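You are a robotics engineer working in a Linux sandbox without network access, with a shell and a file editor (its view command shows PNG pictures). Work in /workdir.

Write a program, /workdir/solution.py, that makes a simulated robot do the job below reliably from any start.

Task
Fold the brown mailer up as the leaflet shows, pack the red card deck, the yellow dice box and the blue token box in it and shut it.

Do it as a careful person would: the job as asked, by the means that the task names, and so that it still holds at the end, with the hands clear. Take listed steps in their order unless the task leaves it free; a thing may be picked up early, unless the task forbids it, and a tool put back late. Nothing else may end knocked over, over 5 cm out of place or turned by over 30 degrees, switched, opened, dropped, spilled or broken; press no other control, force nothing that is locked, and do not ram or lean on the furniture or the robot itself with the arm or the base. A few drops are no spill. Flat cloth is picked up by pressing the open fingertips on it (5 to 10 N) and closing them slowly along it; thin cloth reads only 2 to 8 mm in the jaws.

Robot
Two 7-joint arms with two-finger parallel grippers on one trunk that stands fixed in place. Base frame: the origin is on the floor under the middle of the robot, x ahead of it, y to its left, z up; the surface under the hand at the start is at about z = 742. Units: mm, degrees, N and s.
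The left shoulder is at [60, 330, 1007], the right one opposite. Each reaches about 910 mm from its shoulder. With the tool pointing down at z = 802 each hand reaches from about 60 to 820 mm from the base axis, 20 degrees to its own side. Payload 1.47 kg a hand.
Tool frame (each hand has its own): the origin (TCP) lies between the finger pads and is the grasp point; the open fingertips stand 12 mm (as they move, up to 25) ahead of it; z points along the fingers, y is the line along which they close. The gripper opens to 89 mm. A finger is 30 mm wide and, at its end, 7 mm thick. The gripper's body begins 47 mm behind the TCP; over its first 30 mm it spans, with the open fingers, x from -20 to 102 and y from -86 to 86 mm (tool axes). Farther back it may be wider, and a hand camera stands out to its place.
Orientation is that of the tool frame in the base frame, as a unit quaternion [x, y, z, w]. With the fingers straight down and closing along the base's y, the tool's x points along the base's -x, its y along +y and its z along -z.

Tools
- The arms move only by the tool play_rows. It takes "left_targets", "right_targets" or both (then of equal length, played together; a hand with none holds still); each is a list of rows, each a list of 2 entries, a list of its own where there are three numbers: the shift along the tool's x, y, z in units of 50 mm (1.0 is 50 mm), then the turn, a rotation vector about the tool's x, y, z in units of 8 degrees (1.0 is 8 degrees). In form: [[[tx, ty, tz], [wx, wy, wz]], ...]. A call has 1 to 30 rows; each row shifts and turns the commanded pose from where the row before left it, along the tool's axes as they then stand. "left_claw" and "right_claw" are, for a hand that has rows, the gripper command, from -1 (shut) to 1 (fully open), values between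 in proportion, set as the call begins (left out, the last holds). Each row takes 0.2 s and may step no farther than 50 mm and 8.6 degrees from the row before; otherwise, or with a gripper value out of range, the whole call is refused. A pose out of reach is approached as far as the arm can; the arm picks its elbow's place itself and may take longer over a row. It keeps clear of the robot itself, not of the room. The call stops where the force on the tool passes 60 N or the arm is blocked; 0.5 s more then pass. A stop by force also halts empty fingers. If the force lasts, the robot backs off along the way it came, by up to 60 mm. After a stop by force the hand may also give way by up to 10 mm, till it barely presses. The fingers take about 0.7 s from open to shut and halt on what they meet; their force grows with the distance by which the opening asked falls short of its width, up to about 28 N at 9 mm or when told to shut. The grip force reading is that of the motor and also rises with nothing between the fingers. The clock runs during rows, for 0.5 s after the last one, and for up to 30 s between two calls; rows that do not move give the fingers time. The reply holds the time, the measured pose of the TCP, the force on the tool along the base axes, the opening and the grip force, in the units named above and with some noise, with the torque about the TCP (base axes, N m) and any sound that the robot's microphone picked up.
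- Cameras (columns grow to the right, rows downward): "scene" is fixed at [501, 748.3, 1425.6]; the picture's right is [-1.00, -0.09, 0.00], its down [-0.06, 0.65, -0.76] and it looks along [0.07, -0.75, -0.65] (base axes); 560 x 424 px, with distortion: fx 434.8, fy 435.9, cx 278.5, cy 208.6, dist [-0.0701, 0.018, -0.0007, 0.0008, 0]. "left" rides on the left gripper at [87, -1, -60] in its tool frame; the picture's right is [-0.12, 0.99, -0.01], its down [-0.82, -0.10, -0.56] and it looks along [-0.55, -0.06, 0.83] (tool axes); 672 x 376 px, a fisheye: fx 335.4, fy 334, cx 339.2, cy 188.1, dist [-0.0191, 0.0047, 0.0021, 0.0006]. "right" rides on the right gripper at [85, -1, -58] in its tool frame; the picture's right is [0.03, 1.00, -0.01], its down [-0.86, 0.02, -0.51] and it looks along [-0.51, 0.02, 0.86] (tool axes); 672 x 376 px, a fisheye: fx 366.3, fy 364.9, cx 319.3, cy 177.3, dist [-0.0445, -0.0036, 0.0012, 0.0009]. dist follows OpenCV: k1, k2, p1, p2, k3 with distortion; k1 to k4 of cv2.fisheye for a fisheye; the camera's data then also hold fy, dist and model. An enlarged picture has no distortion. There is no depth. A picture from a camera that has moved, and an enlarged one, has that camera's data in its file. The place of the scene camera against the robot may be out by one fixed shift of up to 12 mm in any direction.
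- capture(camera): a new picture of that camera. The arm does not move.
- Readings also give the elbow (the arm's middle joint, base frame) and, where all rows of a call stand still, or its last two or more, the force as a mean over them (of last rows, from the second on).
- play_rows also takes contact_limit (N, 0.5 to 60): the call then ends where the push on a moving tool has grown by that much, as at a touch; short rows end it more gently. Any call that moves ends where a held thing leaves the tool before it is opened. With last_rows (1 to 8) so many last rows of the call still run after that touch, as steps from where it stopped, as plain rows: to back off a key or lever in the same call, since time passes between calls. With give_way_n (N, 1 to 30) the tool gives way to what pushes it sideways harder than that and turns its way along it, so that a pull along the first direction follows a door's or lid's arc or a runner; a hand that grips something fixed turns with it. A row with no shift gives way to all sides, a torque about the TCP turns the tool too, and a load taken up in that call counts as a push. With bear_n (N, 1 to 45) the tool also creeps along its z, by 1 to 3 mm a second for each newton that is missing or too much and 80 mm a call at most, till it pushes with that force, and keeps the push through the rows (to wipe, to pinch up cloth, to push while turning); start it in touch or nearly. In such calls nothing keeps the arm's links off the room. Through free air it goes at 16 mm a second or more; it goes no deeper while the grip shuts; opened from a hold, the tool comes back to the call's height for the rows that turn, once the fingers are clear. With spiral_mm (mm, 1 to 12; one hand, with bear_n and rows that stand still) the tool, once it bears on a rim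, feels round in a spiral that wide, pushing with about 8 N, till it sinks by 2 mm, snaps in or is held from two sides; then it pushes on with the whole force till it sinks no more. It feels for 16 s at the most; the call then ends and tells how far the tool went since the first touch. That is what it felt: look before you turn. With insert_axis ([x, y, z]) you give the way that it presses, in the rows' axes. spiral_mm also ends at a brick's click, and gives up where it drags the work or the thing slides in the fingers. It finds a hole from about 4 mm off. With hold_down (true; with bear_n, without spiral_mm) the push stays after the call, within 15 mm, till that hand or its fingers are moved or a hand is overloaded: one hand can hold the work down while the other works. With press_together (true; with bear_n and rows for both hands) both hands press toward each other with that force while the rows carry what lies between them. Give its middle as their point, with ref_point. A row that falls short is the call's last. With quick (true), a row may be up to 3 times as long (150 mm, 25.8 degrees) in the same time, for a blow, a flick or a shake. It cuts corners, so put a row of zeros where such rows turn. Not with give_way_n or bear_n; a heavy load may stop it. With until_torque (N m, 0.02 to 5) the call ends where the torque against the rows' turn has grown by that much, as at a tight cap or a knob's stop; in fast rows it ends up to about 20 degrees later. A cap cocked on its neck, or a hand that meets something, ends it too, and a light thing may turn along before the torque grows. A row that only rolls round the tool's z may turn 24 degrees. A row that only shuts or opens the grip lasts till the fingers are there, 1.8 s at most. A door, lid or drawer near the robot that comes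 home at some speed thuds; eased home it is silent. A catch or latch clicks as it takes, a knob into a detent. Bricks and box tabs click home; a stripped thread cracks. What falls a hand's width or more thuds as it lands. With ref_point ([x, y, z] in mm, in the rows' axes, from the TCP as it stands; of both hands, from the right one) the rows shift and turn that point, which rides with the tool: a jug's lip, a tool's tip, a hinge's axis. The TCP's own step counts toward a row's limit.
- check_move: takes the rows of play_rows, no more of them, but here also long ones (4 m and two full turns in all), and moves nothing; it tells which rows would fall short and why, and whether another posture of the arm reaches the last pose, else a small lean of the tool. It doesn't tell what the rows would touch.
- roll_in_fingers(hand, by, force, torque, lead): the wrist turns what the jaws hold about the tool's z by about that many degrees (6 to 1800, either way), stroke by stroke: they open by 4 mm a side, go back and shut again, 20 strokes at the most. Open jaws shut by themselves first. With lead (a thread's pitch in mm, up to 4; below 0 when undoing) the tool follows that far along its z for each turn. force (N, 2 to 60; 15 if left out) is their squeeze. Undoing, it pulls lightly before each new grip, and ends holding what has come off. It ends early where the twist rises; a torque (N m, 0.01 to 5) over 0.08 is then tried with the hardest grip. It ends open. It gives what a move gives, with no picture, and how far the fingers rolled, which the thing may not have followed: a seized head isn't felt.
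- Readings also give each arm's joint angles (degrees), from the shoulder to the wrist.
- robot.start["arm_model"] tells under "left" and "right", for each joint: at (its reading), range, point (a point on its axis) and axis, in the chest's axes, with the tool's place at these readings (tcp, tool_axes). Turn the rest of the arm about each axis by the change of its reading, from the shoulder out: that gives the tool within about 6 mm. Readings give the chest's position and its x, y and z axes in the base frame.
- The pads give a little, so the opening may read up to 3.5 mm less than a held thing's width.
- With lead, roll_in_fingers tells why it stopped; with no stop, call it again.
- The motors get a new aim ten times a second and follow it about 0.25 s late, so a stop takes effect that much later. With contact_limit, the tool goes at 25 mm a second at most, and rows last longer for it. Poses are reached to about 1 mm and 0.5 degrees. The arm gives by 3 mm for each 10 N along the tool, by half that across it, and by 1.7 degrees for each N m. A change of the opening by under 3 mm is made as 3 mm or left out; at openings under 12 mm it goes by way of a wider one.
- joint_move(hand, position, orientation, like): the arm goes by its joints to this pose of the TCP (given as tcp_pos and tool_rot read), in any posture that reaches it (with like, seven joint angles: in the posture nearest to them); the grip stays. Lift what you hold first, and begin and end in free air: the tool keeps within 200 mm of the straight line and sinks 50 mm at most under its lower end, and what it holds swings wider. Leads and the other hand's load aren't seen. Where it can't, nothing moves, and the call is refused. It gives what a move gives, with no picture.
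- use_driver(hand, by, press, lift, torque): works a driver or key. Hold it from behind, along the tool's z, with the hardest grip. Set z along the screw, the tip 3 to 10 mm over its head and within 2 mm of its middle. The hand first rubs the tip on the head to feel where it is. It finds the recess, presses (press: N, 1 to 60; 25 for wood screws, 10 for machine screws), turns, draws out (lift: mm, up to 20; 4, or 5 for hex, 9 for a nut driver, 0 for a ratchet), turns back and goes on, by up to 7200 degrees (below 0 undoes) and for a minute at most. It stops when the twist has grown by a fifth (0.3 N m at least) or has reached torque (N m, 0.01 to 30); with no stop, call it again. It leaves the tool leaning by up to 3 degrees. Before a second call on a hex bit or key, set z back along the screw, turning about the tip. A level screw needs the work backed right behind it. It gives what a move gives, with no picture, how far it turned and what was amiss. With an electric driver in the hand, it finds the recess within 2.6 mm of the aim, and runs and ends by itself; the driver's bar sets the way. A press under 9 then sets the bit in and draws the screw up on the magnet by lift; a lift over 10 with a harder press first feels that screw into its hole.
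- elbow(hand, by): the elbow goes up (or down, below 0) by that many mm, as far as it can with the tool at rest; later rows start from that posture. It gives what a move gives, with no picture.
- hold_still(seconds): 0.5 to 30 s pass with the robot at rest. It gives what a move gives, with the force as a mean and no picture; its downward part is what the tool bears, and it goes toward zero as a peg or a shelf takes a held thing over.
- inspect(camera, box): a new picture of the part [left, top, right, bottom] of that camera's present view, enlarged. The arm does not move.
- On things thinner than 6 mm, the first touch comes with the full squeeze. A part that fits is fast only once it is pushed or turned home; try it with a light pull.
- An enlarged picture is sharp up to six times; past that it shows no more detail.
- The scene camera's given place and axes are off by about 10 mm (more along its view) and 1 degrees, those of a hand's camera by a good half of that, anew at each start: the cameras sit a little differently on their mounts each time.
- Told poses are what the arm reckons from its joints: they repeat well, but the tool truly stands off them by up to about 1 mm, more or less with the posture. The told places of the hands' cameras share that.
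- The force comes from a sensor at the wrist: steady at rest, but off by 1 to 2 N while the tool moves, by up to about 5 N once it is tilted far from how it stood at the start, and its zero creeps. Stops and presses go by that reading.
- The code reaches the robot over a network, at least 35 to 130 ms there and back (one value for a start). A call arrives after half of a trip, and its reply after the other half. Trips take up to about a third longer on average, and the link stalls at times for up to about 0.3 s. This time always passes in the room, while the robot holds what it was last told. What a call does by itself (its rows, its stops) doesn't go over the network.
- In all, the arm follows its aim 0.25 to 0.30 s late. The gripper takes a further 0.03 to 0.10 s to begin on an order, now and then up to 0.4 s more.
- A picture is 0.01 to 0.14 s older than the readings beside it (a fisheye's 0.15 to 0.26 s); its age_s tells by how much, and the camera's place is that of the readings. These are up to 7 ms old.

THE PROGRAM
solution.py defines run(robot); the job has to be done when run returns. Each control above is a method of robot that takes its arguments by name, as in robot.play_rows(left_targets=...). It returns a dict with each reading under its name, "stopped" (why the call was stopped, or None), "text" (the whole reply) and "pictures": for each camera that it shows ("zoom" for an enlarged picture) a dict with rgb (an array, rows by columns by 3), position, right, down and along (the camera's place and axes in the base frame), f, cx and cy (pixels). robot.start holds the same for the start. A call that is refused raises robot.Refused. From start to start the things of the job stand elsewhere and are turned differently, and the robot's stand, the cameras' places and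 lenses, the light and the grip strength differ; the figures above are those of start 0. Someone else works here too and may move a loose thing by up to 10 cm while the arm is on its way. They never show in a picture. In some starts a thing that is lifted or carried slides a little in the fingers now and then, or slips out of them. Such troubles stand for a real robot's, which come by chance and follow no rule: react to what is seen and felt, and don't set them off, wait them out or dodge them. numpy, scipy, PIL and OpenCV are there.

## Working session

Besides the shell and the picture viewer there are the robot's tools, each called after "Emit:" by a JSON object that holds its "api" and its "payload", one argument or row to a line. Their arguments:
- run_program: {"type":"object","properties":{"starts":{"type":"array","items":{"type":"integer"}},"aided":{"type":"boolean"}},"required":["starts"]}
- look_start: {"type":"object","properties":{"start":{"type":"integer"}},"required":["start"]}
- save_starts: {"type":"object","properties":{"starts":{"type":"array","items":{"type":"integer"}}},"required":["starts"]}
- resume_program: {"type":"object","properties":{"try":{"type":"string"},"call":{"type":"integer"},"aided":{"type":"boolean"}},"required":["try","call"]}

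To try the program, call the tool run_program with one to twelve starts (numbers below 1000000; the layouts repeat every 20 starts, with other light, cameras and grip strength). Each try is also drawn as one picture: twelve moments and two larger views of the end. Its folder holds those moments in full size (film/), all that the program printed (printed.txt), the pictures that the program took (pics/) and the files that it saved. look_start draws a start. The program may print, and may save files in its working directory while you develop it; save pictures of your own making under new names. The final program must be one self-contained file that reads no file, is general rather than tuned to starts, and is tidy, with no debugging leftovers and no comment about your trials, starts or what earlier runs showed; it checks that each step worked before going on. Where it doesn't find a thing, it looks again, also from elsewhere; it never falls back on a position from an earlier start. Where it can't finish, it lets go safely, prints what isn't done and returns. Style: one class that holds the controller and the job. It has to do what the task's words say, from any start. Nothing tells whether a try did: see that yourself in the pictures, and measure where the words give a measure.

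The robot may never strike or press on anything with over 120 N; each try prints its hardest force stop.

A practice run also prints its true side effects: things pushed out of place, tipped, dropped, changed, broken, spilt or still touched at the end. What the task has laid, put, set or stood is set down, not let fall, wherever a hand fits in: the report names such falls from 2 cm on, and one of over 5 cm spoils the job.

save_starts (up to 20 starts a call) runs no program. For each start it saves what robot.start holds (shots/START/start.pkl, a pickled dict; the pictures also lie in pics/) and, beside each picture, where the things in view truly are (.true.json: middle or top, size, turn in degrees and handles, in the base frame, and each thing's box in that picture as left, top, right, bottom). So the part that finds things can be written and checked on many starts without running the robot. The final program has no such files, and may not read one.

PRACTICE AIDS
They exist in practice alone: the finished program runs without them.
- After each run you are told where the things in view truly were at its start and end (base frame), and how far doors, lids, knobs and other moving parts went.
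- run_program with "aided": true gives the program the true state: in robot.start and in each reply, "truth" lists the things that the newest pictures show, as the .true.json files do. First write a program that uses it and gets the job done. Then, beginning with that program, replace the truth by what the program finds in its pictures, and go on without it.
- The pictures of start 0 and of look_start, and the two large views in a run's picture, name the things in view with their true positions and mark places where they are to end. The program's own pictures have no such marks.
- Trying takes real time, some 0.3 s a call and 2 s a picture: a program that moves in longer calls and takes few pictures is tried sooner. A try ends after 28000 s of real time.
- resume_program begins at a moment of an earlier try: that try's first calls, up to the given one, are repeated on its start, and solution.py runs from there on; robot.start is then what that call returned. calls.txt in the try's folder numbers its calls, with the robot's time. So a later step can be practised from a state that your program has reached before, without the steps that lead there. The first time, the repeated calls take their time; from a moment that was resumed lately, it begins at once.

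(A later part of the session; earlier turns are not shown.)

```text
truly, parts that move: brown mailer left wall top turns from 90 (shut) to 0 (open) degrees: 0 at the start, 0 to 98 on the way, 85.6 at the end; brown mailer left outer wall turns from 90 (shut) to 0 (open) degrees: -0 at the start, -0.1 to 90.4 on the way, 89.6 at the end; brown mailer left front ear turns from 90 (shut) to 0 (open) degrees: -0 at the start, -78.9 to 154.2 on the way, 89.5 at the end; brown mailer left inner wall turns from 90 (shut) to 0 (open) degrees: 0 at the start, 0 to 110.1 on the way, 93.8 at the end; brown mailer left back ear turns from 90 (shut) to 0 (open) degrees: 0 at the start, -77.4 to 148.2 on the way, 90.1 at the end; brown mailer front wall turns from 90 (shut) to 0 (open) degrees: -0 at the start, -0 to 161.8 on the way, 89.2 at the end; brown mailer right inner wall turns from 90 (shut) to 0 (open) degrees: 0 at the start, 0 to 105.6 on the way, 89.9 at the end; brown mailer right wall top turns from 90 (shut) to 0 (open) degrees: 0 at the start, -0.2 to 98.5 on the way, 89.5 at the end
cpu 27

start 31: the program ran to its end; ended at 886 s after 569 calls; force stops 0; side effects: none; picture: runs/064_start31/film.png
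truly, at the start (base frame, mm): brown mailer middle [588.0, -18.0, 738.0], turned -118.0 degrees; red card deck middle [704.0, 298.0, 744.0], turned 112.0 degrees; brown mailer inside top [591.0, -20.0, 739.0], turned -118.0 degrees; yellow dice box middle [849.0, -301.0, 744.0], turned 179.0 degrees; blue token box middle [671.0, -403.0, 745.0], turned 51.0 degrees; brown mailer left front ear middle [565.0, 125.0, 738.0], turned to -0.0 degrees (shut 90.0, open 0.0); brown mailer front wall middle [509.0, 24.0, 738.0], turned to 0.0 degrees (shut 90.0, open 0.0); paperback middle [565.0, -568.0, 825.0], turned -95.0 degrees; brown mailer left outer wall middle [649.0, 97.0, 738.0], turned to -0.0 degrees (shut 90.0, open 0.0); brown mailer left wall top middle [668.0, 131.0, 738.0], turned to 0.0 degrees (shut 90.0, open 0.0); brown mailer right front ear middle [456.0, -78.0, 738.0], turned to -0.0 degrees (shut 90.0, open 0.0); brown mailer right inner wall middle [490.0, -201.0, 738.0], turned to 0.0 degrees (shut 90.0, open 0.0); brown mailer left inner wall middle [686.0, 165.0, 738.0], turned to 0.0 degrees (shut 90.0, open 0.0); brown mailer right wall top middle [508.0, -167.0, 738.0], turned to 0.0 degrees (shut 90.0, open 0.0); brown mailer left back ear middle [720.0, 42.0, 738.0], turned to 0.0 degrees (shut 90.0, open 0.0); brown mailer right back ear middle [612.0, -161.0, 738.0], turned to 0.0 degrees (shut 90.0, open 0.0)
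truly, at the end (base frame, mm): brown mailer left wall top middle [535.0, 74.0, 809.0], turned to 85.3 degrees (shut 90.0, open 0.0); brown mailer right wall top middle [536.0, -109.0, 809.0], turned to 85.6 degrees (shut 90.0, open 0.0); brown mailer left lid wing middle [535.0, 64.0, 784.0], turned to 93.5 degrees (shut 90.0, open 0.0); brown mailer right lid wing middle [536.0, -99.0, 784.0], turned to 93.5 degrees (shut 90.0, open 0.0); brown mailer left outer wall middle [535.0, 77.0, 774.0], turned to 89.6 degrees (shut 90.0, open 0.0); brown mailer right outer wall middle [536.0, -112.0, 774.0], turned to 89.6 degrees (shut 90.0, open 0.0); brown mailer left inner wall middle [535.0, 70.0, 775.0], turned to 94.1 degrees (shut 90.0, open 0.0); brown mailer right inner wall middle [536.0, -105.0, 775.0], turned to 93.8 degrees (shut 90.0, open 0.0); brown mailer lid middle [536.0, -18.0, 810.0], turned to 88.1 degrees (shut 90.0, open 0.0); brown mailer tuck flap middle [484.0, -18.0, 779.0], turned to 91.6 degrees (shut 90.0, open 0.0); brown mailer front wall middle [481.0, -18.0, 773.0], turned to 89.2 degrees (shut 90.0, open 0.0); brown mailer back wall middle [589.0, -17.0, 774.0], turned to 91.1 degrees (shut 90.0, open 0.0); paperback middle [565.0, -568.0, 825.0], turned -95.0 degrees
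truly, parts that move: brown mailer left front ear turns from 90 (shut) to 0 (open) degrees: -0 at the start, -78.9 to 155.4 on the way, 89.5 at the end; brown mailer front wall turns from 90 (shut) to 0 (open) degrees: 0 at the start, 0 to 161.8 on the way, 89.2 at the end; brown mailer left outer wall turns from 90 (shut) to 0 (open) degrees: -0 at the start, -0.4 to 90.4 on the way, 89.6 at the end; brown mailer left wall top turns from 90 (shut) to 0 (open) degrees: 0 at the start, 0 to 98 on the way, 85.3 at the end; brown mailer right front ear turns from 90 (shut) to 0 (open) degrees: -0 at the start, -78.9 to 154.8 on the way, 89.5 at the end; brown mailer right inner wall turns from 90 (shut) to 0 (open) degrees: 0 at the start, 0 to 109.1 on the way, 93.8 at the end; brown mailer left inner wall turns from 90 (shut) to 0 (open) degrees: 0 at the start, 0 to 108.9 on the way, 94.1 at the end; brown mailer right wall top turns from 90 (shut) to 0 (open) degrees: 0 at the start, -0.2 to 98.5 on the way, 85.6 at the end
cpu 34

start 32: the program ran to its end; ended at 349 s after 237 calls; force stops 0; side effects: order hangs over the edge; picture: runs/064_start32/film.png
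truly, at the start (base frame, mm): brown mailer middle [555.0, -46.0, 748.0], turned -107.0 degrees; red card deck middle [728.0, -399.0, 754.0], turned -27.0 degrees; brown mailer inside top [558.0, -47.0, 749.0], turned -107.0 degrees; yellow dice box middle [525.0, 363.0, 754.0], turned -9.0 degrees; blue token box middle [638.0, -293.0, 754.0], turned -155.0 degrees; brown mailer left front ear middle [505.0, 96.0, 748.0], turned to -0.0 degrees (shut 90.0, open 0.0); brown mailer right inner wall middle [494.0, -246.0, 748.0], turned to 0.0 degrees (shut 90.0, open 0.0); brown mailer front wall middle [469.0, -20.0, 748.0], turned to 0.0 degrees (shut 90.0, open 0.0); brown mailer right wall top middle [505.0, -211.0, 748.0], turned to 0.0 degrees (shut 90.0, open 0.0); brown mailer right front ear middle [435.0, -137.0, 748.0], turned to -0.0 degrees (shut 90.0, open 0.0); brown mailer right outer wall middle [516.0, -175.0, 748.0], turned to -0.0 degrees (shut 90.0, open 0.0); brown mailer left outer wall middle [594.0, 83.0, 748.0], turned to -0.0 degrees (shut 90.0, open 0.0); brown mailer left wall top middle [604.0, 119.0, 748.0], turned to 0.0 degrees (shut 90.0, open 0.0); brown mailer right back ear middle [604.0, -188.0, 748.0], turned to 0.0 degrees (shut 90.0, open 0.0); brown mailer left inner wall middle [615.0, 154.0, 748.0], turned to 0.0 degrees (shut 90.0, open 0.0); brown mailer left back ear middle [674.0, 45.0, 748.0], turned to 0.0 degrees (shut 90.0, open 0.0)
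truly, at the end (base frame, mm): brown mailer middle [431.0, -55.0, 748.0], turned -88.0 degrees; red card deck middle [728.0, -399.0, 754.0], turned -27.0 degrees; brown mailer inside top [435.0, -55.0, 749.0], turned -88.0 degrees; yellow dice box middle [525.0, 363.0, 754.0], turned -9.0 degrees; blue token box middle [638.0, -293.0, 754.0], turned -155.0 degrees; brown mailer front wall middle [378.0, -57.0, 782.0], turned to 94.2 degrees (shut 90.0, open 0.0); brown mailer right front ear middle [366.0, -173.0, 782.0], turned to -43.4 degrees (shut 90.0, open 0.0); brown mailer right outer wall middle [436.0, -190.0, 748.0], turned to 0.0 degrees (shut 90.0, open 0.0); brown mailer back wall middle [520.0, -52.0, 748.0], turned to 0.2 degrees (shut 90.0, open 0.0); brown mailer right back ear middle [524.0, -173.0, 748.0], turned to 0.3 degrees (shut 90.0, open 0.0); brown mailer left lid wing middle [603.0, 66.0, 748.0], turned to 1.1 degrees (shut 90.0, open 0.0); brown mailer right wall top middle [438.0, -228.0, 748.0], turned to 1.0 degrees (shut 90.0, open 0.0); brown mailer left front ear middle [357.0, 57.0, 782.0], turned to -43.5 degrees (shut 90.0, open 0.0); brown mailer right inner wall middle [439.0, -264.0, 749.0], turned to 1.1 degrees (shut 90.0, open 0.0); brown mailer tuck flap middle [692.0, -45.0, 748.0], turned to 0.7 degrees (shut 90.0, open 0.0); brown mailer right lid wing middle [612.0, -163.0, 748.0], turned to 1.0 degrees (shut 90.0, open 0.0)
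truly, parts that move: brown mailer left front ear turns from 90 (shut) to 0 (open) degrees: -0 at the start, -78.9 to -0 on the way, -43.5 at the end; brown mailer right inner wall turns from 90 (shut) to 0 (open) degrees: 0 at the start, 0 to 1.7 on the way, 1.1 at the end; brown mailer front wall turns from 90 (shut) to 0 (open) degrees: 0 at the start, 0 to 161.8 on the way, 94.2 at the end; brown mailer right wall top turns from 90 (shut) to 0 (open) degrees: 0 at the start, 0 to 2 on the way, 1 at the end; brown mailer right front ear turns from 90 (shut) to 0 (open) degrees: -0 at the start, -78.9 to -0 on the way, -43.4 at the end; brown mailer right outer wall turns from 90 (shut) to 0 (open) degrees: -0 at the start, -0 to 4.6 on the way, 0 at the end; brown mailer left outer wall turns from 90 (shut) to 0 (open) degrees: -0 at the start, -0 to 0.4 on the way, 0 at the end; brown mailer left wall top turns from 90 (shut) to 0 (open) degrees: 0 at the start, 0 to 0 on the way, 0 at the end
TROUBLE 2 raising the back wall the mailer is not where it was to be held
cpu 23

start 33: the program ran to its end; ended at 170 s after 111 calls; force stops 0; side effects: none; picture: runs/064_start33/film.png
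truly, at the start (base frame, mm): brown mailer middle [457.0, 5.0, 735.0], turned -78.0 degrees; red card deck middle [532.0, -316.0, 742.0], turned 134.0 degrees; brown mailer inside top [461.0, 6.0, 737.0], turned -78.0 degrees; yellow dice box middle [571.0, 452.0, 742.0], turned 62.0 degrees; blue token box middle [725.0, -213.0, 742.0], turned 17.0 degrees; brown mailer right inner wall middle [502.0, -205.0, 735.0], turned to 0.0 degrees (shut 90.0, open 0.0); brown mailer right wall top middle [494.0, -170.0, 735.0], turned to 0.0 degrees (shut 90.0, open 0.0); brown mailer right outer wall middle [487.0, -134.0, 735.0], turned to -0.0 degrees (shut 90.0, open 0.0); brown mailer right front ear middle [397.0, -141.0, 735.0], turned to -0.0 degrees (shut 90.0, open 0.0); brown mailer right back ear middle [572.0, -104.0, 735.0], turned to 0.0 degrees (shut 90.0, open 0.0); brown mailer left outer wall middle [427.0, 143.0, 735.0], turned to -0.0 degrees (shut 90.0, open 0.0); brown mailer left wall top middle [420.0, 179.0, 735.0], turned to 0.0 degrees (shut 90.0, open 0.0); brown mailer left back ear middle [517.0, 151.0, 735.0], turned to 0.0 degrees (shut 90.0, open 0.0); brown mailer left inner wall middle [412.0, 214.0, 735.0], turned to 0.0 degrees (shut 90.0, open 0.0); brown mailer left front ear middle [342.0, 113.0, 735.0], turned to -0.0 degrees (shut 90.0, open 0.0); brown mailer back wall middle [546.0, 24.0, 735.0], turned to -0.0 degrees (shut 90.0, open 0.0)
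truly, at the end (base frame, mm): brown mailer middle [458.0, 4.0, 735.0], turned -78.0 degrees; red card deck middle [532.0, -316.0, 742.0], turned 134.0 degrees; brown mailer inside top [462.0, 5.0, 737.0], turned -78.0 degrees; yellow dice box middle [571.0, 452.0, 742.0], turned 62.0 degrees; blue token box middle [725.0, -213.0, 742.0], turned 17.0 degrees; brown mailer left inner wall middle [413.0, 213.0, 735.0], turned to -0.0 degrees (shut 90.0, open 0.0); brown mailer left wall top middle [421.0, 178.0, 735.0], turned to -0.0 degrees (shut 90.0, open 0.0); brown mailer right front ear middle [398.0, -142.0, 735.0], turned to 0.0 degrees (shut 90.0, open 0.0); brown mailer left outer wall middle [428.0, 142.0, 735.0], turned to 0.0 degrees (shut 90.0, open 0.0); brown mailer right wall top middle [495.0, -171.0, 735.0], turned to -0.0 degrees (shut 90.0, open 0.0); brown mailer right inner wall middle [503.0, -206.0, 735.0], turned to -0.0 degrees (shut 90.0, open 0.0); brown mailer right outer wall middle [488.0, -135.0, 735.0], turned to 0.0 degrees (shut 90.0, open 0.0); brown mailer left front ear middle [343.0, 112.0, 735.0], turned to 0.0 degrees (shut 90.0, open 0.0); brown mailer left back ear middle [518.0, 150.0, 735.0], turned to 0.0 degrees (shut 90.0, open 0.0); brown mailer right back ear middle [573.0, -105.0, 735.0], turned to 0.0 degrees (shut 90.0, open 0.0); brown mailer front wall middle [369.0, -15.0, 735.0], turned to 0.0 degrees (shut 90.0, open 0.0)
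truly, parts that move: brown mailer right inner wall turns from 90 (shut) to 0 (open) degrees: 0 at the start, 0 to 0 on the way, -0 at the end; brown mailer right wall top turns from 90 (shut) to 0 (open) degrees: 0 at the start, 0 to 0 on the way, -0 at the end; brown mailer right outer wall turns from 90 (shut) to 0 (open) degrees: -0 at the start, -0 to -0 on the way, 0 at the end; brown mailer right front ear turns from 90 (shut) to 0 (open) degrees: -0 at the start, -0 to -0 on the way, 0 at the end; brown mailer right back ear turns from 90 (shut) to 0 (open) degrees: 0 at the start, 0 to 0 on the way, 0 at the end; brown mailer left outer wall turns from 90 (shut) to 0 (open) degrees: -0 at the start, -0 to -0 on the way, 0 at the end; brown mailer left wall top turns from 90 (shut) to 0 (open) degrees: 0 at the start, 0 to 0 on the way, -0 at the end; brown mailer left back ear turns from 90 (shut) to 0 (open) degrees: 0 at the start, 0 to 0 on the way, 0 at the end
TROUBLE 0 finding the mailer the flat mailer was not found
cpu 7

start 35: the program ran to its end; ended at 799 s after 541 calls; force stops 0; side effects: none; picture: runs/064_start35/film.png
truly, at the start (base frame, mm): brown mailer middle [533.0, -137.0, 743.0], turned -48.0 degrees; red card deck middle [657.0, -430.0, 750.0], turned 123.0 degrees; brown mailer inside top [536.0, -135.0, 745.0], turned -48.0 degrees; yellow dice box middle [475.0, -411.0, 750.0], turned 25.0 degrees; blue token box middle [766.0, 222.0, 750.0], turned -180.0 degrees; brown mailer right front ear middle [542.0, -282.0, 743.0], turned to -0.0 degrees (shut 90.0, open 0.0); brown mailer left inner wall middle [403.0, 8.0, 743.0], turned to 0.0 degrees (shut 90.0, open 0.0); brown mailer left back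 ear middle [524.0, 8.0, 743.0], turned to 0.0 degrees (shut 90.0, open 0.0); brown mailer front wall middle [465.0, -198.0, 743.0], turned to 0.0 degrees (shut 90.0, open 0.0); brown mailer left wall top middle [427.0, -18.0, 743.0], turned to 0.0 degrees (shut 90.0, open 0.0); brown mailer left outer wall middle [451.0, -45.0, 743.0], turned to -0.0 degrees (shut 90.0, open 0.0); brown mailer left lid wing middle [599.0, 60.0, 743.0], turned to 0.0 degrees (shut 90.0, open 0.0); brown mailer right outer wall middle [615.0, -230.0, 743.0], turned to -0.0 degrees (shut 90.0, open 0.0); brown mailer right wall top middle [639.0, -257.0, 743.0], turned to 0.0 degrees (shut 90.0, open 0.0); brown mailer right inner wall middle [663.0, -283.0, 743.0], turned to 0.0 degrees (shut 90.0, open 0.0); brown mailer left front ear middle [390.0, -112.0, 743.0], turned to -0.0 degrees (shut 90.0, open 0.0)
truly, at the end (base frame, mm): brown mailer right wall top middle [491.0, -157.0, 808.0], turned to 86.7 degrees (shut 90.0, open 0.0); brown mailer left wall top middle [491.0, 19.0, 808.0], turned to 88.6 degrees (shut 90.0, open 0.0); brown mailer right lid wing middle [492.0, -148.0, 785.0], turned to 93.3 degrees (shut 90.0, open 0.0); brown mailer left lid wing middle [492.0, 9.0, 785.0], turned to 94.7 degrees (shut 90.0, open 0.0); brown mailer left outer wall middle [491.0, 22.0, 776.0], turned to 89.6 degrees (shut 90.0, open 0.0); brown mailer right outer wall middle [491.0, -161.0, 776.0], turned to 89.6 degrees (shut 90.0, open 0.0); brown mailer right inner wall middle [491.0, -154.0, 777.0], turned to 92.7 degrees (shut 90.0, open 0.0); brown mailer left inner wall middle [491.0, 15.0, 776.0], turned to 90.7 degrees (shut 90.0, open 0.0); brown mailer lid middle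 [491.0, -69.0, 808.0], turned to 88.6 degrees (shut 90.0, open 0.0); brown mailer tuck flap middle [434.0, -69.0, 780.0], turned to 91.0 degrees (shut 90.0, open 0.0); brown mailer front wall middle [431.0, -69.0, 775.0], turned to 89.2 degrees (shut 90.0, open 0.0); brown mailer back wall middle [549.0, -69.0, 776.0], turned to 91.1 degrees (shut 90.0, open 0.0)
truly, parts that move: brown mailer right front ear turns from 90 (shut) to 0 (open) degrees: -0 at the start, -78.9 to 153.8 on the way, 89.5 at the end; brown mailer left inner wall turns from 90 (shut) to 0 (open) degrees: 0 at the start, 0 to 110.1 on the way, 90.7 at the end; brown mailer left back ear turns from 90 (shut) to 0 (open) degrees: 0 at the start, -77.8 to 148.2 on the way, 89.5 at the end; brown mailer front wall turns from 90 (shut) to 0 (open) degrees: 0 at the start, 0 to 161.7 on the way, 89.2 at the end; brown mailer left wall top turns from 90 (shut) to 0 (open) degrees: 0 at the start, 0 to 98.5 on the way, 88.6 at the end; brown mailer left outer wall turns from 90 (shut) to 0 (open) degrees: -0 at the start, -0 to 90.4 on the way, 89.6 at the end; brown mailer left lid wing turns from 90 (shut) to 0 (open) degrees: 0 at the start, -4.7 to 162.2 on the way, 94.7 at the end; brown mailer right outer wall turns from 90 (shut) to 0 (open) degrees: -0 at the start, -0 to 90.4 on the way, 89.6 at the end
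cpu 30

start 37: the program ran to its end; ended at 805 s after 547 calls; force stops 0; side effects: none; picture: runs/064_start37/film.png
truly, at the start (base frame, mm): brown mailer middle [566.0, 239.0, 732.0], turned -90.0 degrees; red card deck middle [739.0, 499.0, 739.0], turned 95.0 degrees; brown mailer inside top [570.0, 239.0, 734.0], turned -90.0 degrees; yellow dice box middle [832.0, 37.0, 739.0], turned -87.0 degrees; blue token box middle [657.0, -134.0, 739.0], turned 168.0 degrees; brown mailer left wall top middle [565.0, 421.0, 732.0], turned to 0.0 degrees (shut 90.0, open 0.0); brown mailer left front ear middle [475.0, 364.0, 732.0], turned to -0.0 degrees (shut 90.0, open 0.0); brown mailer left outer wall middle [566.0, 380.0, 732.0], turned to -0.0 degrees (shut 90.0, open 0.0); brown mailer left inner wall middle [565.0, 461.0, 732.0], turned to 0.0 degrees (shut 90.0, open 0.0); brown mailer left back ear middle [657.0, 365.0, 732.0], turned to 0.0 degrees (shut 90.0, open 0.0); brown mailer front wall middle [474.0, 239.0, 732.0], turned to -0.0 degrees (shut 90.0, open 0.0); brown mailer right inner wall middle [567.0, 17.0, 732.0], turned to 0.0 degrees (shut 90.0, open 0.0); brown mailer right wall top middle [566.0, 57.0, 732.0], turned to 0.0 degrees (shut 90.0, open 0.0); brown mailer back wall middle [659.0, 239.0, 732.0], turned to -0.0 degrees (shut 90.0, open 0.0); brown mailer right front ear middle [475.0, 113.0, 732.0], turned to -0.0 degrees (shut 90.0, open 0.0); brown mailer left lid wing middle [749.0, 360.0, 732.0], turned to 0.0 degrees (shut 90.0, open 0.0)
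truly, at the end (base frame, mm): brown mailer left wall top middle [572.0, 215.0, 806.0], turned to 87.2 degrees (shut 90.0, open 0.0); brown mailer right wall top middle [574.0, 12.0, 807.0], turned to 84.2 degrees (shut 90.0, open 0.0); brown mailer left lid wing middle [572.0, 205.0, 779.0], turned to 93.5 degrees (shut 90.0, open 0.0); brown mailer right lid wing middle [574.0, 23.0, 779.0], turned to 95.2 degrees (shut 90.0, open 0.0); brown mailer left outer wall middle [572.0, 218.0, 769.0], turned to 89.6 degrees (shut 90.0, open 0.0); brown mailer left inner wall middle [572.0, 211.0, 770.0], turned to 92.2 degrees (shut 90.0, open 0.0); brown mailer right outer wall middle [574.0, 9.0, 769.0], turned to 89.7 degrees (shut 90.0, open 0.0); brown mailer right inner wall middle [574.0, 16.0, 770.0], turned to 95.2 degrees (shut 90.0, open 0.0); brown mailer lid middle [573.0, 113.0, 807.0], turned to 88.1 degrees (shut 90.0, open 0.0); brown mailer tuck flap middle [520.0, 113.0, 774.0], turned to 91.6 degrees (shut 90.0, open 0.0); brown mailer front wall middle [517.0, 113.0, 769.0], turned to 89.2 degrees (shut 90.0, open 0.0); noodle cup middle [604.0, -327.0, 782.0], turned 161.0 degrees; brown mailer back wall middle [628.0, 114.0, 769.0], turned to 91.0 degrees (shut 90.0, open 0.0)
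truly, parts that move: brown mailer left wall top turns from 90 (shut) to 0 (open) degrees: 0 at the start, 0 to 97.9 on the way, 87.2 at the end; brown mailer left front ear turns from 90 (shut) to 0 (open) degrees: -0 at the start, -78.8 to 155.9 on the way, 89.5 at the end; brown mailer left outer wall turns from 90 (shut) to 0 (open) degrees: -0 at the start, -0 to 90.3 on the way, 89.6 at the end; brown mailer left inner wall turns from 90 (shut) to 0 (open) degrees: 0 at the start, 0 to 109.7 on the way, 92.2 at the end; brown mailer left back ear turns from 90 (shut) to 0 (open) degrees: 0 at the start, -78.5 to 148.7 on the way, 90 at the end; brown mailer front wall turns from 90 (shut) to 0 (open) degrees: -0 at the start, -0 to 162 on the way, 89.2 at the end; brown mailer right inner wall turns from 90 (shut) to 0 (open) degrees: 0 at the start, 0 to 109.9 on the way, 95.2 at the end; brown mailer right wall top turns from 90 (shut) to 0 (open) degrees: 0 at the start, -0.2 to 98 on the way, 84.2 at the end
cpu 34

start 38: the program ran to its end; ended at 740 s after 507 calls; force stops 1, the hardest at 60 N; side effects: none; picture: runs/064_start38/film.png
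truly, at the start (base frame, mm): brown mailer middle [564.0, 108.0, 740.0], turned -107.0 degrees; red card deck middle [704.0, 424.0, 746.0], turned -142.0 degrees; brown mailer inside top [568.0, 107.0, 742.0], turned -107.0 degrees; yellow dice box middle [573.0, -216.0, 747.0], turned -112.0 degrees; blue token box middle [714.0, -284.0, 748.0], turned -47.0 degrees; brown mailer front wall middle [478.0, 134.0, 740.0], turned to 0.0 degrees (shut 90.0, open 0.0); brown mailer left front ear middle [514.0, 252.0, 740.0], turned to -0.0 degrees (shut 90.0, open 0.0); brown mailer right front ear middle [443.0, 16.0, 740.0], turned to -0.0 degrees (shut 90.0, open 0.0); brown mailer left outer wall middle [604.0, 240.0, 740.0], turned to -0.0 degrees (shut 90.0, open 0.0); brown mailer left wall top middle [615.0, 277.0, 740.0], turned to 0.0 degrees (shut 90.0, open 0.0); brown mailer right inner wall middle [503.0, -97.0, 740.0], turned to 0.0 degrees (shut 90.0, open 0.0); brown mailer right wall top middle [514.0, -61.0, 740.0], turned to 0.0 degrees (shut 90.0, open 0.0); brown mailer right outer wall middle [525.0, -23.0, 740.0], turned to -0.0 degrees (shut 90.0, open 0.0); brown mailer left inner wall middle [626.0, 314.0, 740.0], turned to 0.0 degrees (shut 90.0, open 0.0); brown mailer back wall middle [651.0, 82.0, 740.0], turned to -0.0 degrees (shut 90.0, open 0.0); brown mailer left back ear middle [685.0, 201.0, 740.0], turned to 0.0 degrees (shut 90.0, open 0.0)
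truly, at the end (base frame, mm): brown mailer right wall top middle [527.0, 5.0, 812.0], turned to 84.2 degrees (shut 90.0, open 0.0); brown mailer left wall top middle [519.0, 202.0, 812.0], turned to 85.3 degrees (shut 90.0, open 0.0); brown mailer right lid wing middle [526.0, 15.0, 786.0], turned to 94.1 degrees (shut 90.0, open 0.0); brown mailer left lid wing middle [520.0, 194.0, 786.0], turned to 91.3 degrees (shut 90.0, open 0.0); brown mailer right outer wall middle [527.0, 2.0, 776.0], turned to 89.6 degrees (shut 90.0, open 0.0); brown mailer right inner wall middle [526.0, 9.0, 777.0], turned to 95.2 degrees (shut 90.0, open 0.0); brown mailer left outer wall middle [519.0, 206.0, 776.0], turned to 89.6 degrees (shut 90.0, open 0.0); brown mailer left inner wall middle [519.0, 199.0, 777.0], turned to 94.1 degrees (shut 90.0, open 0.0); brown mailer lid middle [523.0, 104.0, 812.0], turned to 88.3 degrees (shut 90.0, open 0.0); brown mailer tuck flap middle [470.0, 102.0, 781.0], turned to 91.4 degrees (shut 90.0, open 0.0); brown mailer front wall middle [467.0, 102.0, 776.0], turned to 89.3 degrees (shut 90.0, open 0.0); brown mailer back wall middle [578.0, 106.0, 776.0], turned to 91.0 degrees (shut 90.0, open 0.0)
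truly, parts that move: brown mailer front wall turns from 90 (shut) to 0 (open) degrees: 0 at the start, 0 to 160 on the way, 89.3 at the end; brown mailer left front ear turns from 90 (shut) to 0 (open) degrees: -0 at the start, -73.1 to 154.4 on the way, 89.6 at the end; brown mailer right front ear turns from 90 (shut) to 0 (open) degrees: -0 at the start, -73.1 to 154.7 on the way, 89.5 at the end; brown mailer left outer wall turns from 90 (shut) to 0 (open) degrees: -0 at the start, -0.4 to 90.4 on the way, 89.6 at the end; brown mailer left wall top turns from 90 (shut) to 0 (open) degrees: 0 at the start, 0 to 98.5 on the way, 85.3 at the end; brown mailer right inner wall turns from 90 (shut) to 0 (open) degrees: 0 at the start, 0 to 110 on the way, 95.2 at the end; brown mailer right wall top turns from 90 (shut) to 0 (open) degrees: 0 at the start, -0.2 to 98.4 on the way, 84.2 at the end; brown mailer right outer wall turns from 90 (shut) to 0 (open) degrees: -0 at the start, -0 to 90.4 on the way, 89.6 at the end
cpu 29

start 39: the program ran to its end; ended at 806 s after 519 calls; force stops 0; side effects: none; picture: runs/064_start39/film.png
truly, at the start (base frame, mm): brown mailer middle [480.0, -239.0, 733.0], turned -85.0 degrees; red card deck middle [524.0, -528.0, 739.0], turned 156.0 degrees; brown mailer inside top [484.0, -238.0, 735.0], turned -85.0 degrees; yellow dice box middle [637.0, 132.0, 739.0], turned -77.0 degrees; blue token box middle [623.0, -437.0, 740.0], turned -178.0 degrees; brown mailer left inner wall middle [462.0, -30.0, 733.0], turned to 0.0 degrees (shut 90.0, open 0.0); brown mailer left wall top middle [465.0, -69.0, 733.0], turned to 0.0 degrees (shut 90.0, open 0.0); brown mailer left outer wall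 middle [469.0, -108.0, 733.0], turned to 0.0 degrees (shut 90.0, open 0.0); brown mailer right front ear middle [393.0, -365.0, 733.0], turned to -0.0 degrees (shut 90.0, open 0.0); brown mailer left front ear middle [373.0, -129.0, 733.0], turned to -0.0 degrees (shut 90.0, open 0.0); brown mailer left back ear middle [566.0, -112.0, 733.0], turned to 0.0 degrees (shut 90.0, open 0.0); brown mailer right wall top middle [494.0, -409.0, 733.0], turned to 0.0 degrees (shut 90.0, open 0.0); brown mailer right outer wall middle [490.0, -369.0, 733.0], turned to 0.0 degrees (shut 90.0, open 0.0); brown mailer right inner wall middle [497.0, -447.0, 733.0], turned to 0.0 degrees (shut 90.0, open 0.0); brown mailer front wall middle [382.0, -247.0, 733.0], turned to 0.0 degrees (shut 90.0, open 0.0); brown mailer left lid wing middle [664.0, -113.0, 733.0], turned to 0.0 degrees (shut 90.0, open 0.0)
truly, at the end (base frame, mm): brown mailer left wall top middle [518.0, 22.0, 806.0], turned to 88.9 degrees (shut 90.0, open 0.0); brown mailer right wall top middle [517.0, -161.0, 806.0], turned to 87.4 degrees (shut 90.0, open 0.0); brown mailer left lid wing middle [518.0, 11.0, 779.0], turned to 95.8 degrees (shut 90.0, open 0.0); brown mailer right lid wing middle [517.0, -151.0, 779.0], turned to 95.1 degrees (shut 90.0, open 0.0); brown mailer left outer wall middle [518.0, 25.0, 770.0], turned to 89.6 degrees (shut 90.0, open 0.0); brown mailer right outer wall middle [517.0, -165.0, 770.0], turned to 89.6 degrees (shut 90.0, open 0.0); brown mailer left inner wall middle [518.0, 18.0, 770.0], turned to 90.5 degrees (shut 90.0, open 0.0); brown mailer right inner wall middle [517.0, -157.0, 770.0], turned to 92.0 degrees (shut 90.0, open 0.0); brown mailer lid middle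 [518.0, -70.0, 806.0], turned to 88.4 degrees (shut 90.0, open 0.0); brown mailer tuck flap middle [458.0, -70.0, 774.0], turned to 91.3 degrees (shut 90.0, open 0.0); brown mailer front wall middle [455.0, -70.0, 769.0], turned to 89.2 degrees (shut 90.0, open 0.0); brown mailer back wall middle [579.0, -70.0, 770.0], turned to 91.0 degrees (shut 90.0, open 0.0); energy drink can middle [673.0, 286.0, 793.0], turned 165.0 degrees
truly, parts that move: brown mailer left inner wall turns from 90 (shut) to 0 (open) degrees: 0 at the start, 0 to 109.3 on the way, 90.5 at the end; brown mailer left wall top turns from 90 (shut) to 0 (open) degrees: 0 at the start, 0 to 98 on the way, 88.9 at the end; brown mailer left outer wall turns from 90 (shut) to 0 (open) degrees: 0 at the start, -0.6 to 90.4 on the way, 89.6 at the end; brown mailer right front ear turns from 90 (shut) to 0 (open) degrees: -0 at the start, -78.9 to 154.3 on the way, 89.6 at the end; brown mailer left front ear turns from 90 (shut) to 0 (open) degrees: -0 at the start, -78.9 to 155.7 on the way, 89.6 at the end; brown mailer left back ear turns from 90 (shut) to 0 (open) degrees: 0 at the start, -75.4 to 150 on the way, 89.6 at the end; brown mailer right wall top turns from 90 (shut) to 0 (open) degrees: 0 at the start, -0.2 to 97.9 on the way, 87.4 at the end; brown mailer right outer wall turns from 90 (shut) to 0 (open) degrees: 0 at the start, -0.1 to 90.3 on the way, 89.6 at the end
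cpu 32

start 22: the program ran to its end; ended at 728 s after 488 calls; force stops 0; side effects: none; picture: runs/064_start22/film.png
truly, at the start (base frame, mm): brown mailer middle [563.0, 63.0, 735.0], turned -58.0 degrees; red card deck middle [647.0, -353.0, 742.0], turned 108.0 degrees; brown mailer inside top [567.0, 65.0, 737.0], turned -58.0 degrees; yellow dice box middle [644.0, -247.0, 742.0], turned 19.0 degrees; blue token box middle [672.0, 356.0, 742.0], turned -144.0 degrees; brown mailer left inner wall middle [452.0, 239.0, 735.0], turned to 0.0 degrees (shut 90.0, open 0.0); brown mailer left wall top middle [471.0, 209.0, 735.0], turned to 0.0 degrees (shut 90.0, open 0.0); brown mailer left outer wall middle [490.0, 179.0, 735.0], turned to -0.0 degrees (shut 90.0, open 0.0); brown mailer left front ear middle [420.0, 122.0, 735.0], turned to -0.0 degrees (shut 90.0, open 0.0); brown mailer right front ear middle [555.0, -92.0, 735.0], turned to -0.0 degrees (shut 90.0, open 0.0); brown mailer right inner wall middle [675.0, -114.0, 735.0], turned to 0.0 degrees (shut 90.0, open 0.0); book middle [722.0, -533.0, 851.0], turned -116.0 degrees; brown mailer left back ear middle [572.0, 217.0, 735.0], turned to 0.0 degrees (shut 90.0, open 0.0); brown mailer right wall top middle [656.0, -84.0, 735.0], turned to 0.0 degrees (shut 90.0, open 0.0); brown mailer right outer wall middle [636.0, -53.0, 735.0], turned to -0.0 degrees (shut 90.0, open 0.0); brown mailer front wall middle [487.0, 14.0, 735.0], turned to 0.0 degrees (shut 90.0, open 0.0)
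truly, at the end (base frame, mm): brown mailer right wall top middle [515.0, -41.0, 802.0], turned to 81.2 degrees (shut 90.0, open 0.0); brown mailer left wall top middle [517.0, 161.0, 802.0], turned to 80.3 degrees (shut 90.0, open 0.0); brown mailer right lid wing middle [516.0, -30.0, 778.0], turned to 96.3 degrees (shut 90.0, open 0.0); brown mailer left lid wing middle [517.0, 150.0, 778.0], turned to 95.1 degrees (shut 90.0, open 0.0); brown mailer right outer wall middle [515.0, -44.0, 768.0], turned to 89.6 degrees (shut 90.0, open 0.0); brown mailer right inner wall middle [515.0, -37.0, 770.0], turned to 98.1 degrees (shut 90.0, open 0.0); brown mailer left outer wall middle [517.0, 164.0, 768.0], turned to 89.7 degrees (shut 90.0, open 0.0); brown mailer left inner wall middle [517.0, 157.0, 770.0], turned to 99.0 degrees (shut 90.0, open 0.0); brown mailer lid middle [516.0, 60.0, 802.0], turned to 87.9 degrees (shut 90.0, open 0.0); brown mailer tuck flap middle [461.0, 60.0, 773.0], turned to 91.7 degrees (shut 90.0, open 0.0); brown mailer front wall middle [458.0, 60.0, 768.0], turned to 89.2 degrees (shut 90.0, open 0.0); brown mailer back wall middle [573.0, 59.0, 768.0], turned to 91.1 degrees (shut 90.0, open 0.0)
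truly, parts that move: brown mailer left inner wall turns from 90 (shut) to 0 (open) degrees: 0 at the start, 0 to 109.1 on the way, 99 at the end; brown mailer left wall top turns from 90 (shut) to 0 (open) degrees: 0 at the start, 0 to 98.6 on the way, 80.3 at the end; brown mailer left outer wall turns from 90 (shut) to 0 (open) degrees: -0 at the start, -0 to 90.4 on the way, 89.7 at the end; brown mailer left front ear turns from 90 (shut) to 0 (open) degrees: -0 at the start, -78.9 to 156.5 on the way, 89.5 at the end; brown mailer right front ear turns from 90 (shut) to 0 (open) degrees: -0 at the start, -78.9 to 158.2 on the way, 89.5 at the end; brown mailer right inner wall turns from 90 (shut) to 0 (open) degrees: 0 at the start, 0 to 109.7 on the way, 98.1 at the end; brown mailer left back ear turns from 90 (shut) to 0 (open) degrees: 0 at the start, -23.2 to 144.9 on the way, 89.5 at the end; brown mailer right wall top turns from 90 (shut) to 0 (open) degrees: 0 at the start, -0.2 to 98.7 on the way, 81.2 at the end
cpu 27
```

```bash
cd /workdir; echo 33; cut -c1-220 runs/064_start33/log.txt | head -30; echo; echo 32; cut -c1-220 runs/064_start32/log.txt | head -70
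```

```text
33
== 0 finding the mailer after call 0
   # 24 ['stopped in row 14 (left hand): the force on the tool changed by as much as was asked; the commanded ']
[29 50s] LOOK 0.67 [457.3   4.5  12.2] err[0.3 0.5 0.2]
   # 50 ['stopped in row 13 (left hand): the force on the tool changed by as much as was asked; the commanded ']
[55 89s] LOOK 0.67 [457.5   4.4  12.2] err[0.5 0.4 0.2]
   # 76 ['stopped in row 14 (left hand): the force on the tool changed by as much as was asked; the commanded ']
[81 129s] LOOK 0.68 [457.7   4.2  12.2] err[-0.3  0.2  0.2]
   # 102 ['stopped in row 14 (left hand): the force on the tool changed by as much as was asked; the commanded ']
[107 168s] LOOK 0.67 [457.7   3.9  12.2] err[-0.3 -0.1  0.2]
Traceback (most recent call last):
  File "solution.py", line 1518, in attempt
    return step()
  File "solution.py", line 690, in survey
    raise RuntimeError('the flat mailer was not found')
RuntimeError: the flat mailer was not found

[107 168s] RETRY l:[ -2.3 215.2 320.4] f[-0.4  0.2  0.2] o0 r:[ -91.  -194.2  320.1] f[0.6 0.2 0.4] o0  M=[0.3 0.1 1.5] -0 t0
[-100.4   34.4  135.   118.7  -23.5   87.1 -124.8] [ -98.7   34.   134.4  118.3  -23.4   87.  -123.8]
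[107 168s] TROUBLE the flat mailer was not found l:[ -2.3 215.2 320.4] f[-0.4  0.2  0.2] o0 r:[ -91.  -194.2  320.1] f[0.6 0.2 0.4] o0  M=[0.3 0.1 1.5] -0 t0
[-100.4   34.4  135.   118.7  -23.5   87.1 -124.8] [ -98.7   34.   134.4  118.3  -23.4   87.  -123.8]

32
== 0 finding the mailer after call 0
   # 24 ['stopped in row 15 (right hand): the force on the tool changed by as much as was asked; the commanded']
[29 48s] LOOK 0.98 [553.9 -46.1 -16.7] err[-1.1 -1.1  0.3]
dims [200.8 110.3  68.5 746.5] [396.    3.8]
== 1 raising the front wall after call 29
[33 51s] LOOK 0.98 [554.2 -45.9 -16.7] err[-0.8 -0.9  0.3]
[34] items 0.00 red err[-0.2 -2.1 -0.7 -1.5 -4.6] yel err[-0.8 -2.  -0.7 -2.5 -2.3] blu err[ 0.3 -0.3  0.3 -3.6 -2.6]
[40 59s] LOOK 0.98 [554.2 -45.2 -16.7] err[-0.8 -0.2  0.3]
[41 62s] landed l:[ 70.2 170.4  -0.7] f[-0.8 -0.9  3. ] o0 r:[  69.6 -171.7   -0.7] f[-1.1 -0.5  1.9] o0  M=[0.7 0.4 1.5] -0 t0
[43 70s] dragged l:[ 64.6 165.6  -0.9] f[2.9 0.  5. ] o0 r:[  63.3 -165.1   -0.7] f[ 0.7 -1.4  3.8] o0  M=[ 1.  -1.9  1.5] -1 t0
[50 77s] LOOK 0.99 [470.4 -48.6   3.8] err[-0.6 -0.6 -0.2]
[57 87s] LOOK 0.98 [474.4 -45.6   3.9] err[-0.6 -0.6 -0.1]
[60 98s] 80 l:[-73.8  29.4  51.9] f[-3.2 -1.2 -2.2] o0 r:[ 34.7 -44.1   2.4] f[ 1.3  0.7 27.4] o0 FW=76 M=[5.8 2.2 1.5] -2 t0
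[61 100s] 150 l:[-14.7  28.   37.3] f[-6.   1.   6.3] o0 r:[ 34.7 -44.1   2.4] f[ 1.3  0.8 27.1] o0 FW=139 LFE=-8 RFE=-8 M=[5.8 2.2 1.5] -2 t0
[63 108s] far l:[-1.4 26.5 21. ] f[-11.3   7.   27.4] o0 r:[ 36.1 -45.4   2.3] f[ 2.9 -1.8 28. ] o0 FW=162 LFE=-79 RFE=-79 M=[8.7 1.  1.5] -3 t0
[71 121s] LOOK 0.99 [474.7 -46.    1.3] err[-0.3 -0.   0.3] FW=95 LFE=-43 RFE=-44
== 2 raising the back wall after call 71
[75 123s] LOOK 0.99 [474.7 -46.    1.3] err[-0.3  0.   0.3] FW=95 LFE=-43 RFE=-44
[76] items 0.00 red err[-0.6 -1.7 -0.8 -2.6 -5.1] yel err[-1.2 -2.1 -0.7 -2.7 -2.4] blu err[  5.7   6.8 -64.4  -4.2   1.3]
[81 128s] LOOK 0.99 [474.8 -46.1   1.3] err[-0.2 -0.1  0.3] FW=95 LFE=-43 RFE=-44
[84 134s] pinched r:[-55.4 -44.6  46.8] f[-0.2  0.2 -0.7] o3 LFE=-44 RFE=-44 M=[-0.7  2.1  1.5] 1 t0
[89 136s] LOOK 0.99 [449.6 -45.    5.1] err[-0.4 -0.   0.1] LFE=-43 RFE=-43
[91 142s] tilted r:[-55.1 -57.   88.5] f[-0.7  0.6 -0.6] o3 FW=86 LFE=-44 RFE=-44 RIW=2 ROW=4 RWT=2 M=[ 0.4  0.  52.5] -0 t16
[101 154s] LOOK 0.93 [434.2 -50.9   3.4] err[ 0.2 -0.9  0.4] FW=94 BW=7 L=5 LFE=-43 RFE=-43
   self.start_back_wall()
    ~~~~~~~~~~~~~~~~~~~~^^
  File "solution.py", line 1039, in start_back_wall
    self.pin(RIGHT, 2, -30, lean(RIGHT, Y, out=20), travel=False)
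    ~~~~~~~~^^^^^^^^^^^^^^^^^^^^^^^^^^^^^^^^^^^^^^^^^^^^^^^^^^^^^
  File "solution.py", line 873, in pin
    raise RuntimeError('the mailer is not where it was to be held')
RuntimeError: the mailer is not where it was to be held

[101 154s] RETRY l:[279.2  75.8  17.3] f[ 0.4  0.6 -0.2] o0 r:[ 20.1 -24.4   6.8] f[-4.6 -2.4 21.8] o0 BW=7 FW=94 L=5 RFE=-44 M=[-0.2  0.9  1.5] -0 t0
[ -29.4   71.    56.5   92.6   20.5   20.2 -102. ] [-34.2  32.   57.5 135.4 -20.1  22.5 -59.1]
[113 181s] LOOK 0.98 [433.1 -53.8   3.3] err[ 0.1 -0.8  0.3] FW=94 LFE=-43 RFE=-43
[117 183s] LOOK 0.99 [433.  -53.9   3.3] err[ 0.  -0.9  0.3] FW=94 LFE=-43 RFE=-43
[118] items 0.00 red err[-0.6 -2.1 -0.9 -1.9 -5.5] yel err[-1.1 -2.  -0.7 -2.7 -2.5] blu err[  5.8   7.1 -66.6  -4.3   0.7]
[123 188s] LOOK 0.99 [433.1 -53.8   3.3] err[ 0.1 -0.8  0.3] FW=94 LFE=-43 RFE=-43
[126 194s] pinched r:[-54.9 -45.8  46.7] f[-0.6  0.3 -0.4] o3 LFE=-44 RFE=-44 M=[-0.1  0.8  1.5] -0 t0
[131 197s] LOOK 0.99 [450.  -46.1   4.9] err[-1.  -0.1 -0.1] LFE=-43 RFE=-43
[133 203s] tilted r:[-54.5 -56.6  88.3] f[-0.9  0.9 -0.5] o3 FW=86 LFE=-44 RFE=-44 RIW=2 ROW=5 RWT=2 M=[ 0.2  2.1 52.5] 0 t16
[143 215s] LOOK 0.86 [431.8 -54.9   2.2] err[-0.2 -0.9  0.2] FW=91(94) BW=6 L=4 LFE=-43 RFE=-42
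   self.start_back_wall()
    ~~~~~~~~~~~~~~~~~~~~^^
  File "solution.py", line 1039, in start_back_wall
    self.pin(RIGHT, 2, -30, lean(RIGHT, Y, out=20), travel=False)
    ~~~~~~~~^^^^^^^^^^^^^^^^^^^^^^^^^^^^^^^^^^^^^^^^^^^^^^^^^^^^^
  File "solution.py", line 873, in pin
    raise RuntimeError('the mailer is not where it was to be held')
RuntimeError: the mailer is not where it was to be held

[143 215s] RETRY l:[280.5  83.3  17.9] f[ 0.3  0.3 -0.3] o0 r:[ 24.6 -20.5   6.8] f[-3.6 -0.3 20.3] o0 BW=6 FW=94 L=5 RFE=-44 M=[0.2 0.9 1.5] -0 t0
[ -29.2   71.5   56.7   92.1   20.6   20.4 -102.1] [-31.1  29.2  54.8 136.1 -12.6  20.8 -64.5]
[155 241s] LOOK 0.98 [430.8 -57.2   1.9] err[-0.2 -0.2 -0.1] FW=94 LFE=-43 RFE=-43
[159 243s] LOOK 0.98 [430.8 -57.2   1.9] err[-0.2 -0.2 -0.1] FW=94 LFE=-43 RFE=-43
[160] items 0.00 red err[-0.8 -1.9 -1.1 -3.2 -5.2] yel err[-1.1 -2.2 -0.7 -2.8 -2.6] blu err[  5.4   5.6 -65.2  -4.9   0.4]
[165 248s] LOOK 0.99 [431.  -57.2   2. ] err[-0.  -0.2 -0. ] FW=94 LFE=-43 RFE=-43
[168 254s] pinched r:[-54.5 -45.1  46.7] f[-0.3  0.5 -0.5] o3 LFE=-44 RFE=-43 M=[1.1 1.1 1.5] 0 t0
[173 256s] LOOK 0.99 [449.9 -46.    4.8] err[-0.1 -0.  -0.2] LFE=-43 RFE=-43
[175 262s] tilted r:[-54.3 -56.1  88.3] f[-0.6  0.8 -0.6] o3 FW=86 LFE=-44 RFE=-43 RIW=2 ROW=4 RWT=2 M=[ 0.2  2.  52.5] 0 t16
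[185 275s] LOOK 0.82 [433.9 -53.4   2.7] err[-0.1 -1.4 -0.3] FW=91(94) BW=6 L=4 LFE=-43 RFE=-42
   self.start_back_wall()
    ~~~~~~~~~~~~~~~~~~~~^^
  File "solution.py", line 1039, in start_back_wall
    self.pin(RIGHT, 2, -30, lean(RIGHT, Y, out=20), travel=False)
    ~~~~~~~~^^^^^^^^^^^^^^^^^^^^^^^^^^^^^^^^^^^^^^^^^^^^^^^^^^^^^
  File "solution.py", line 873, in pin
    raise RuntimeError('the mailer is not where it was to be held')
RuntimeError: the mailer is not where it was to be held
```

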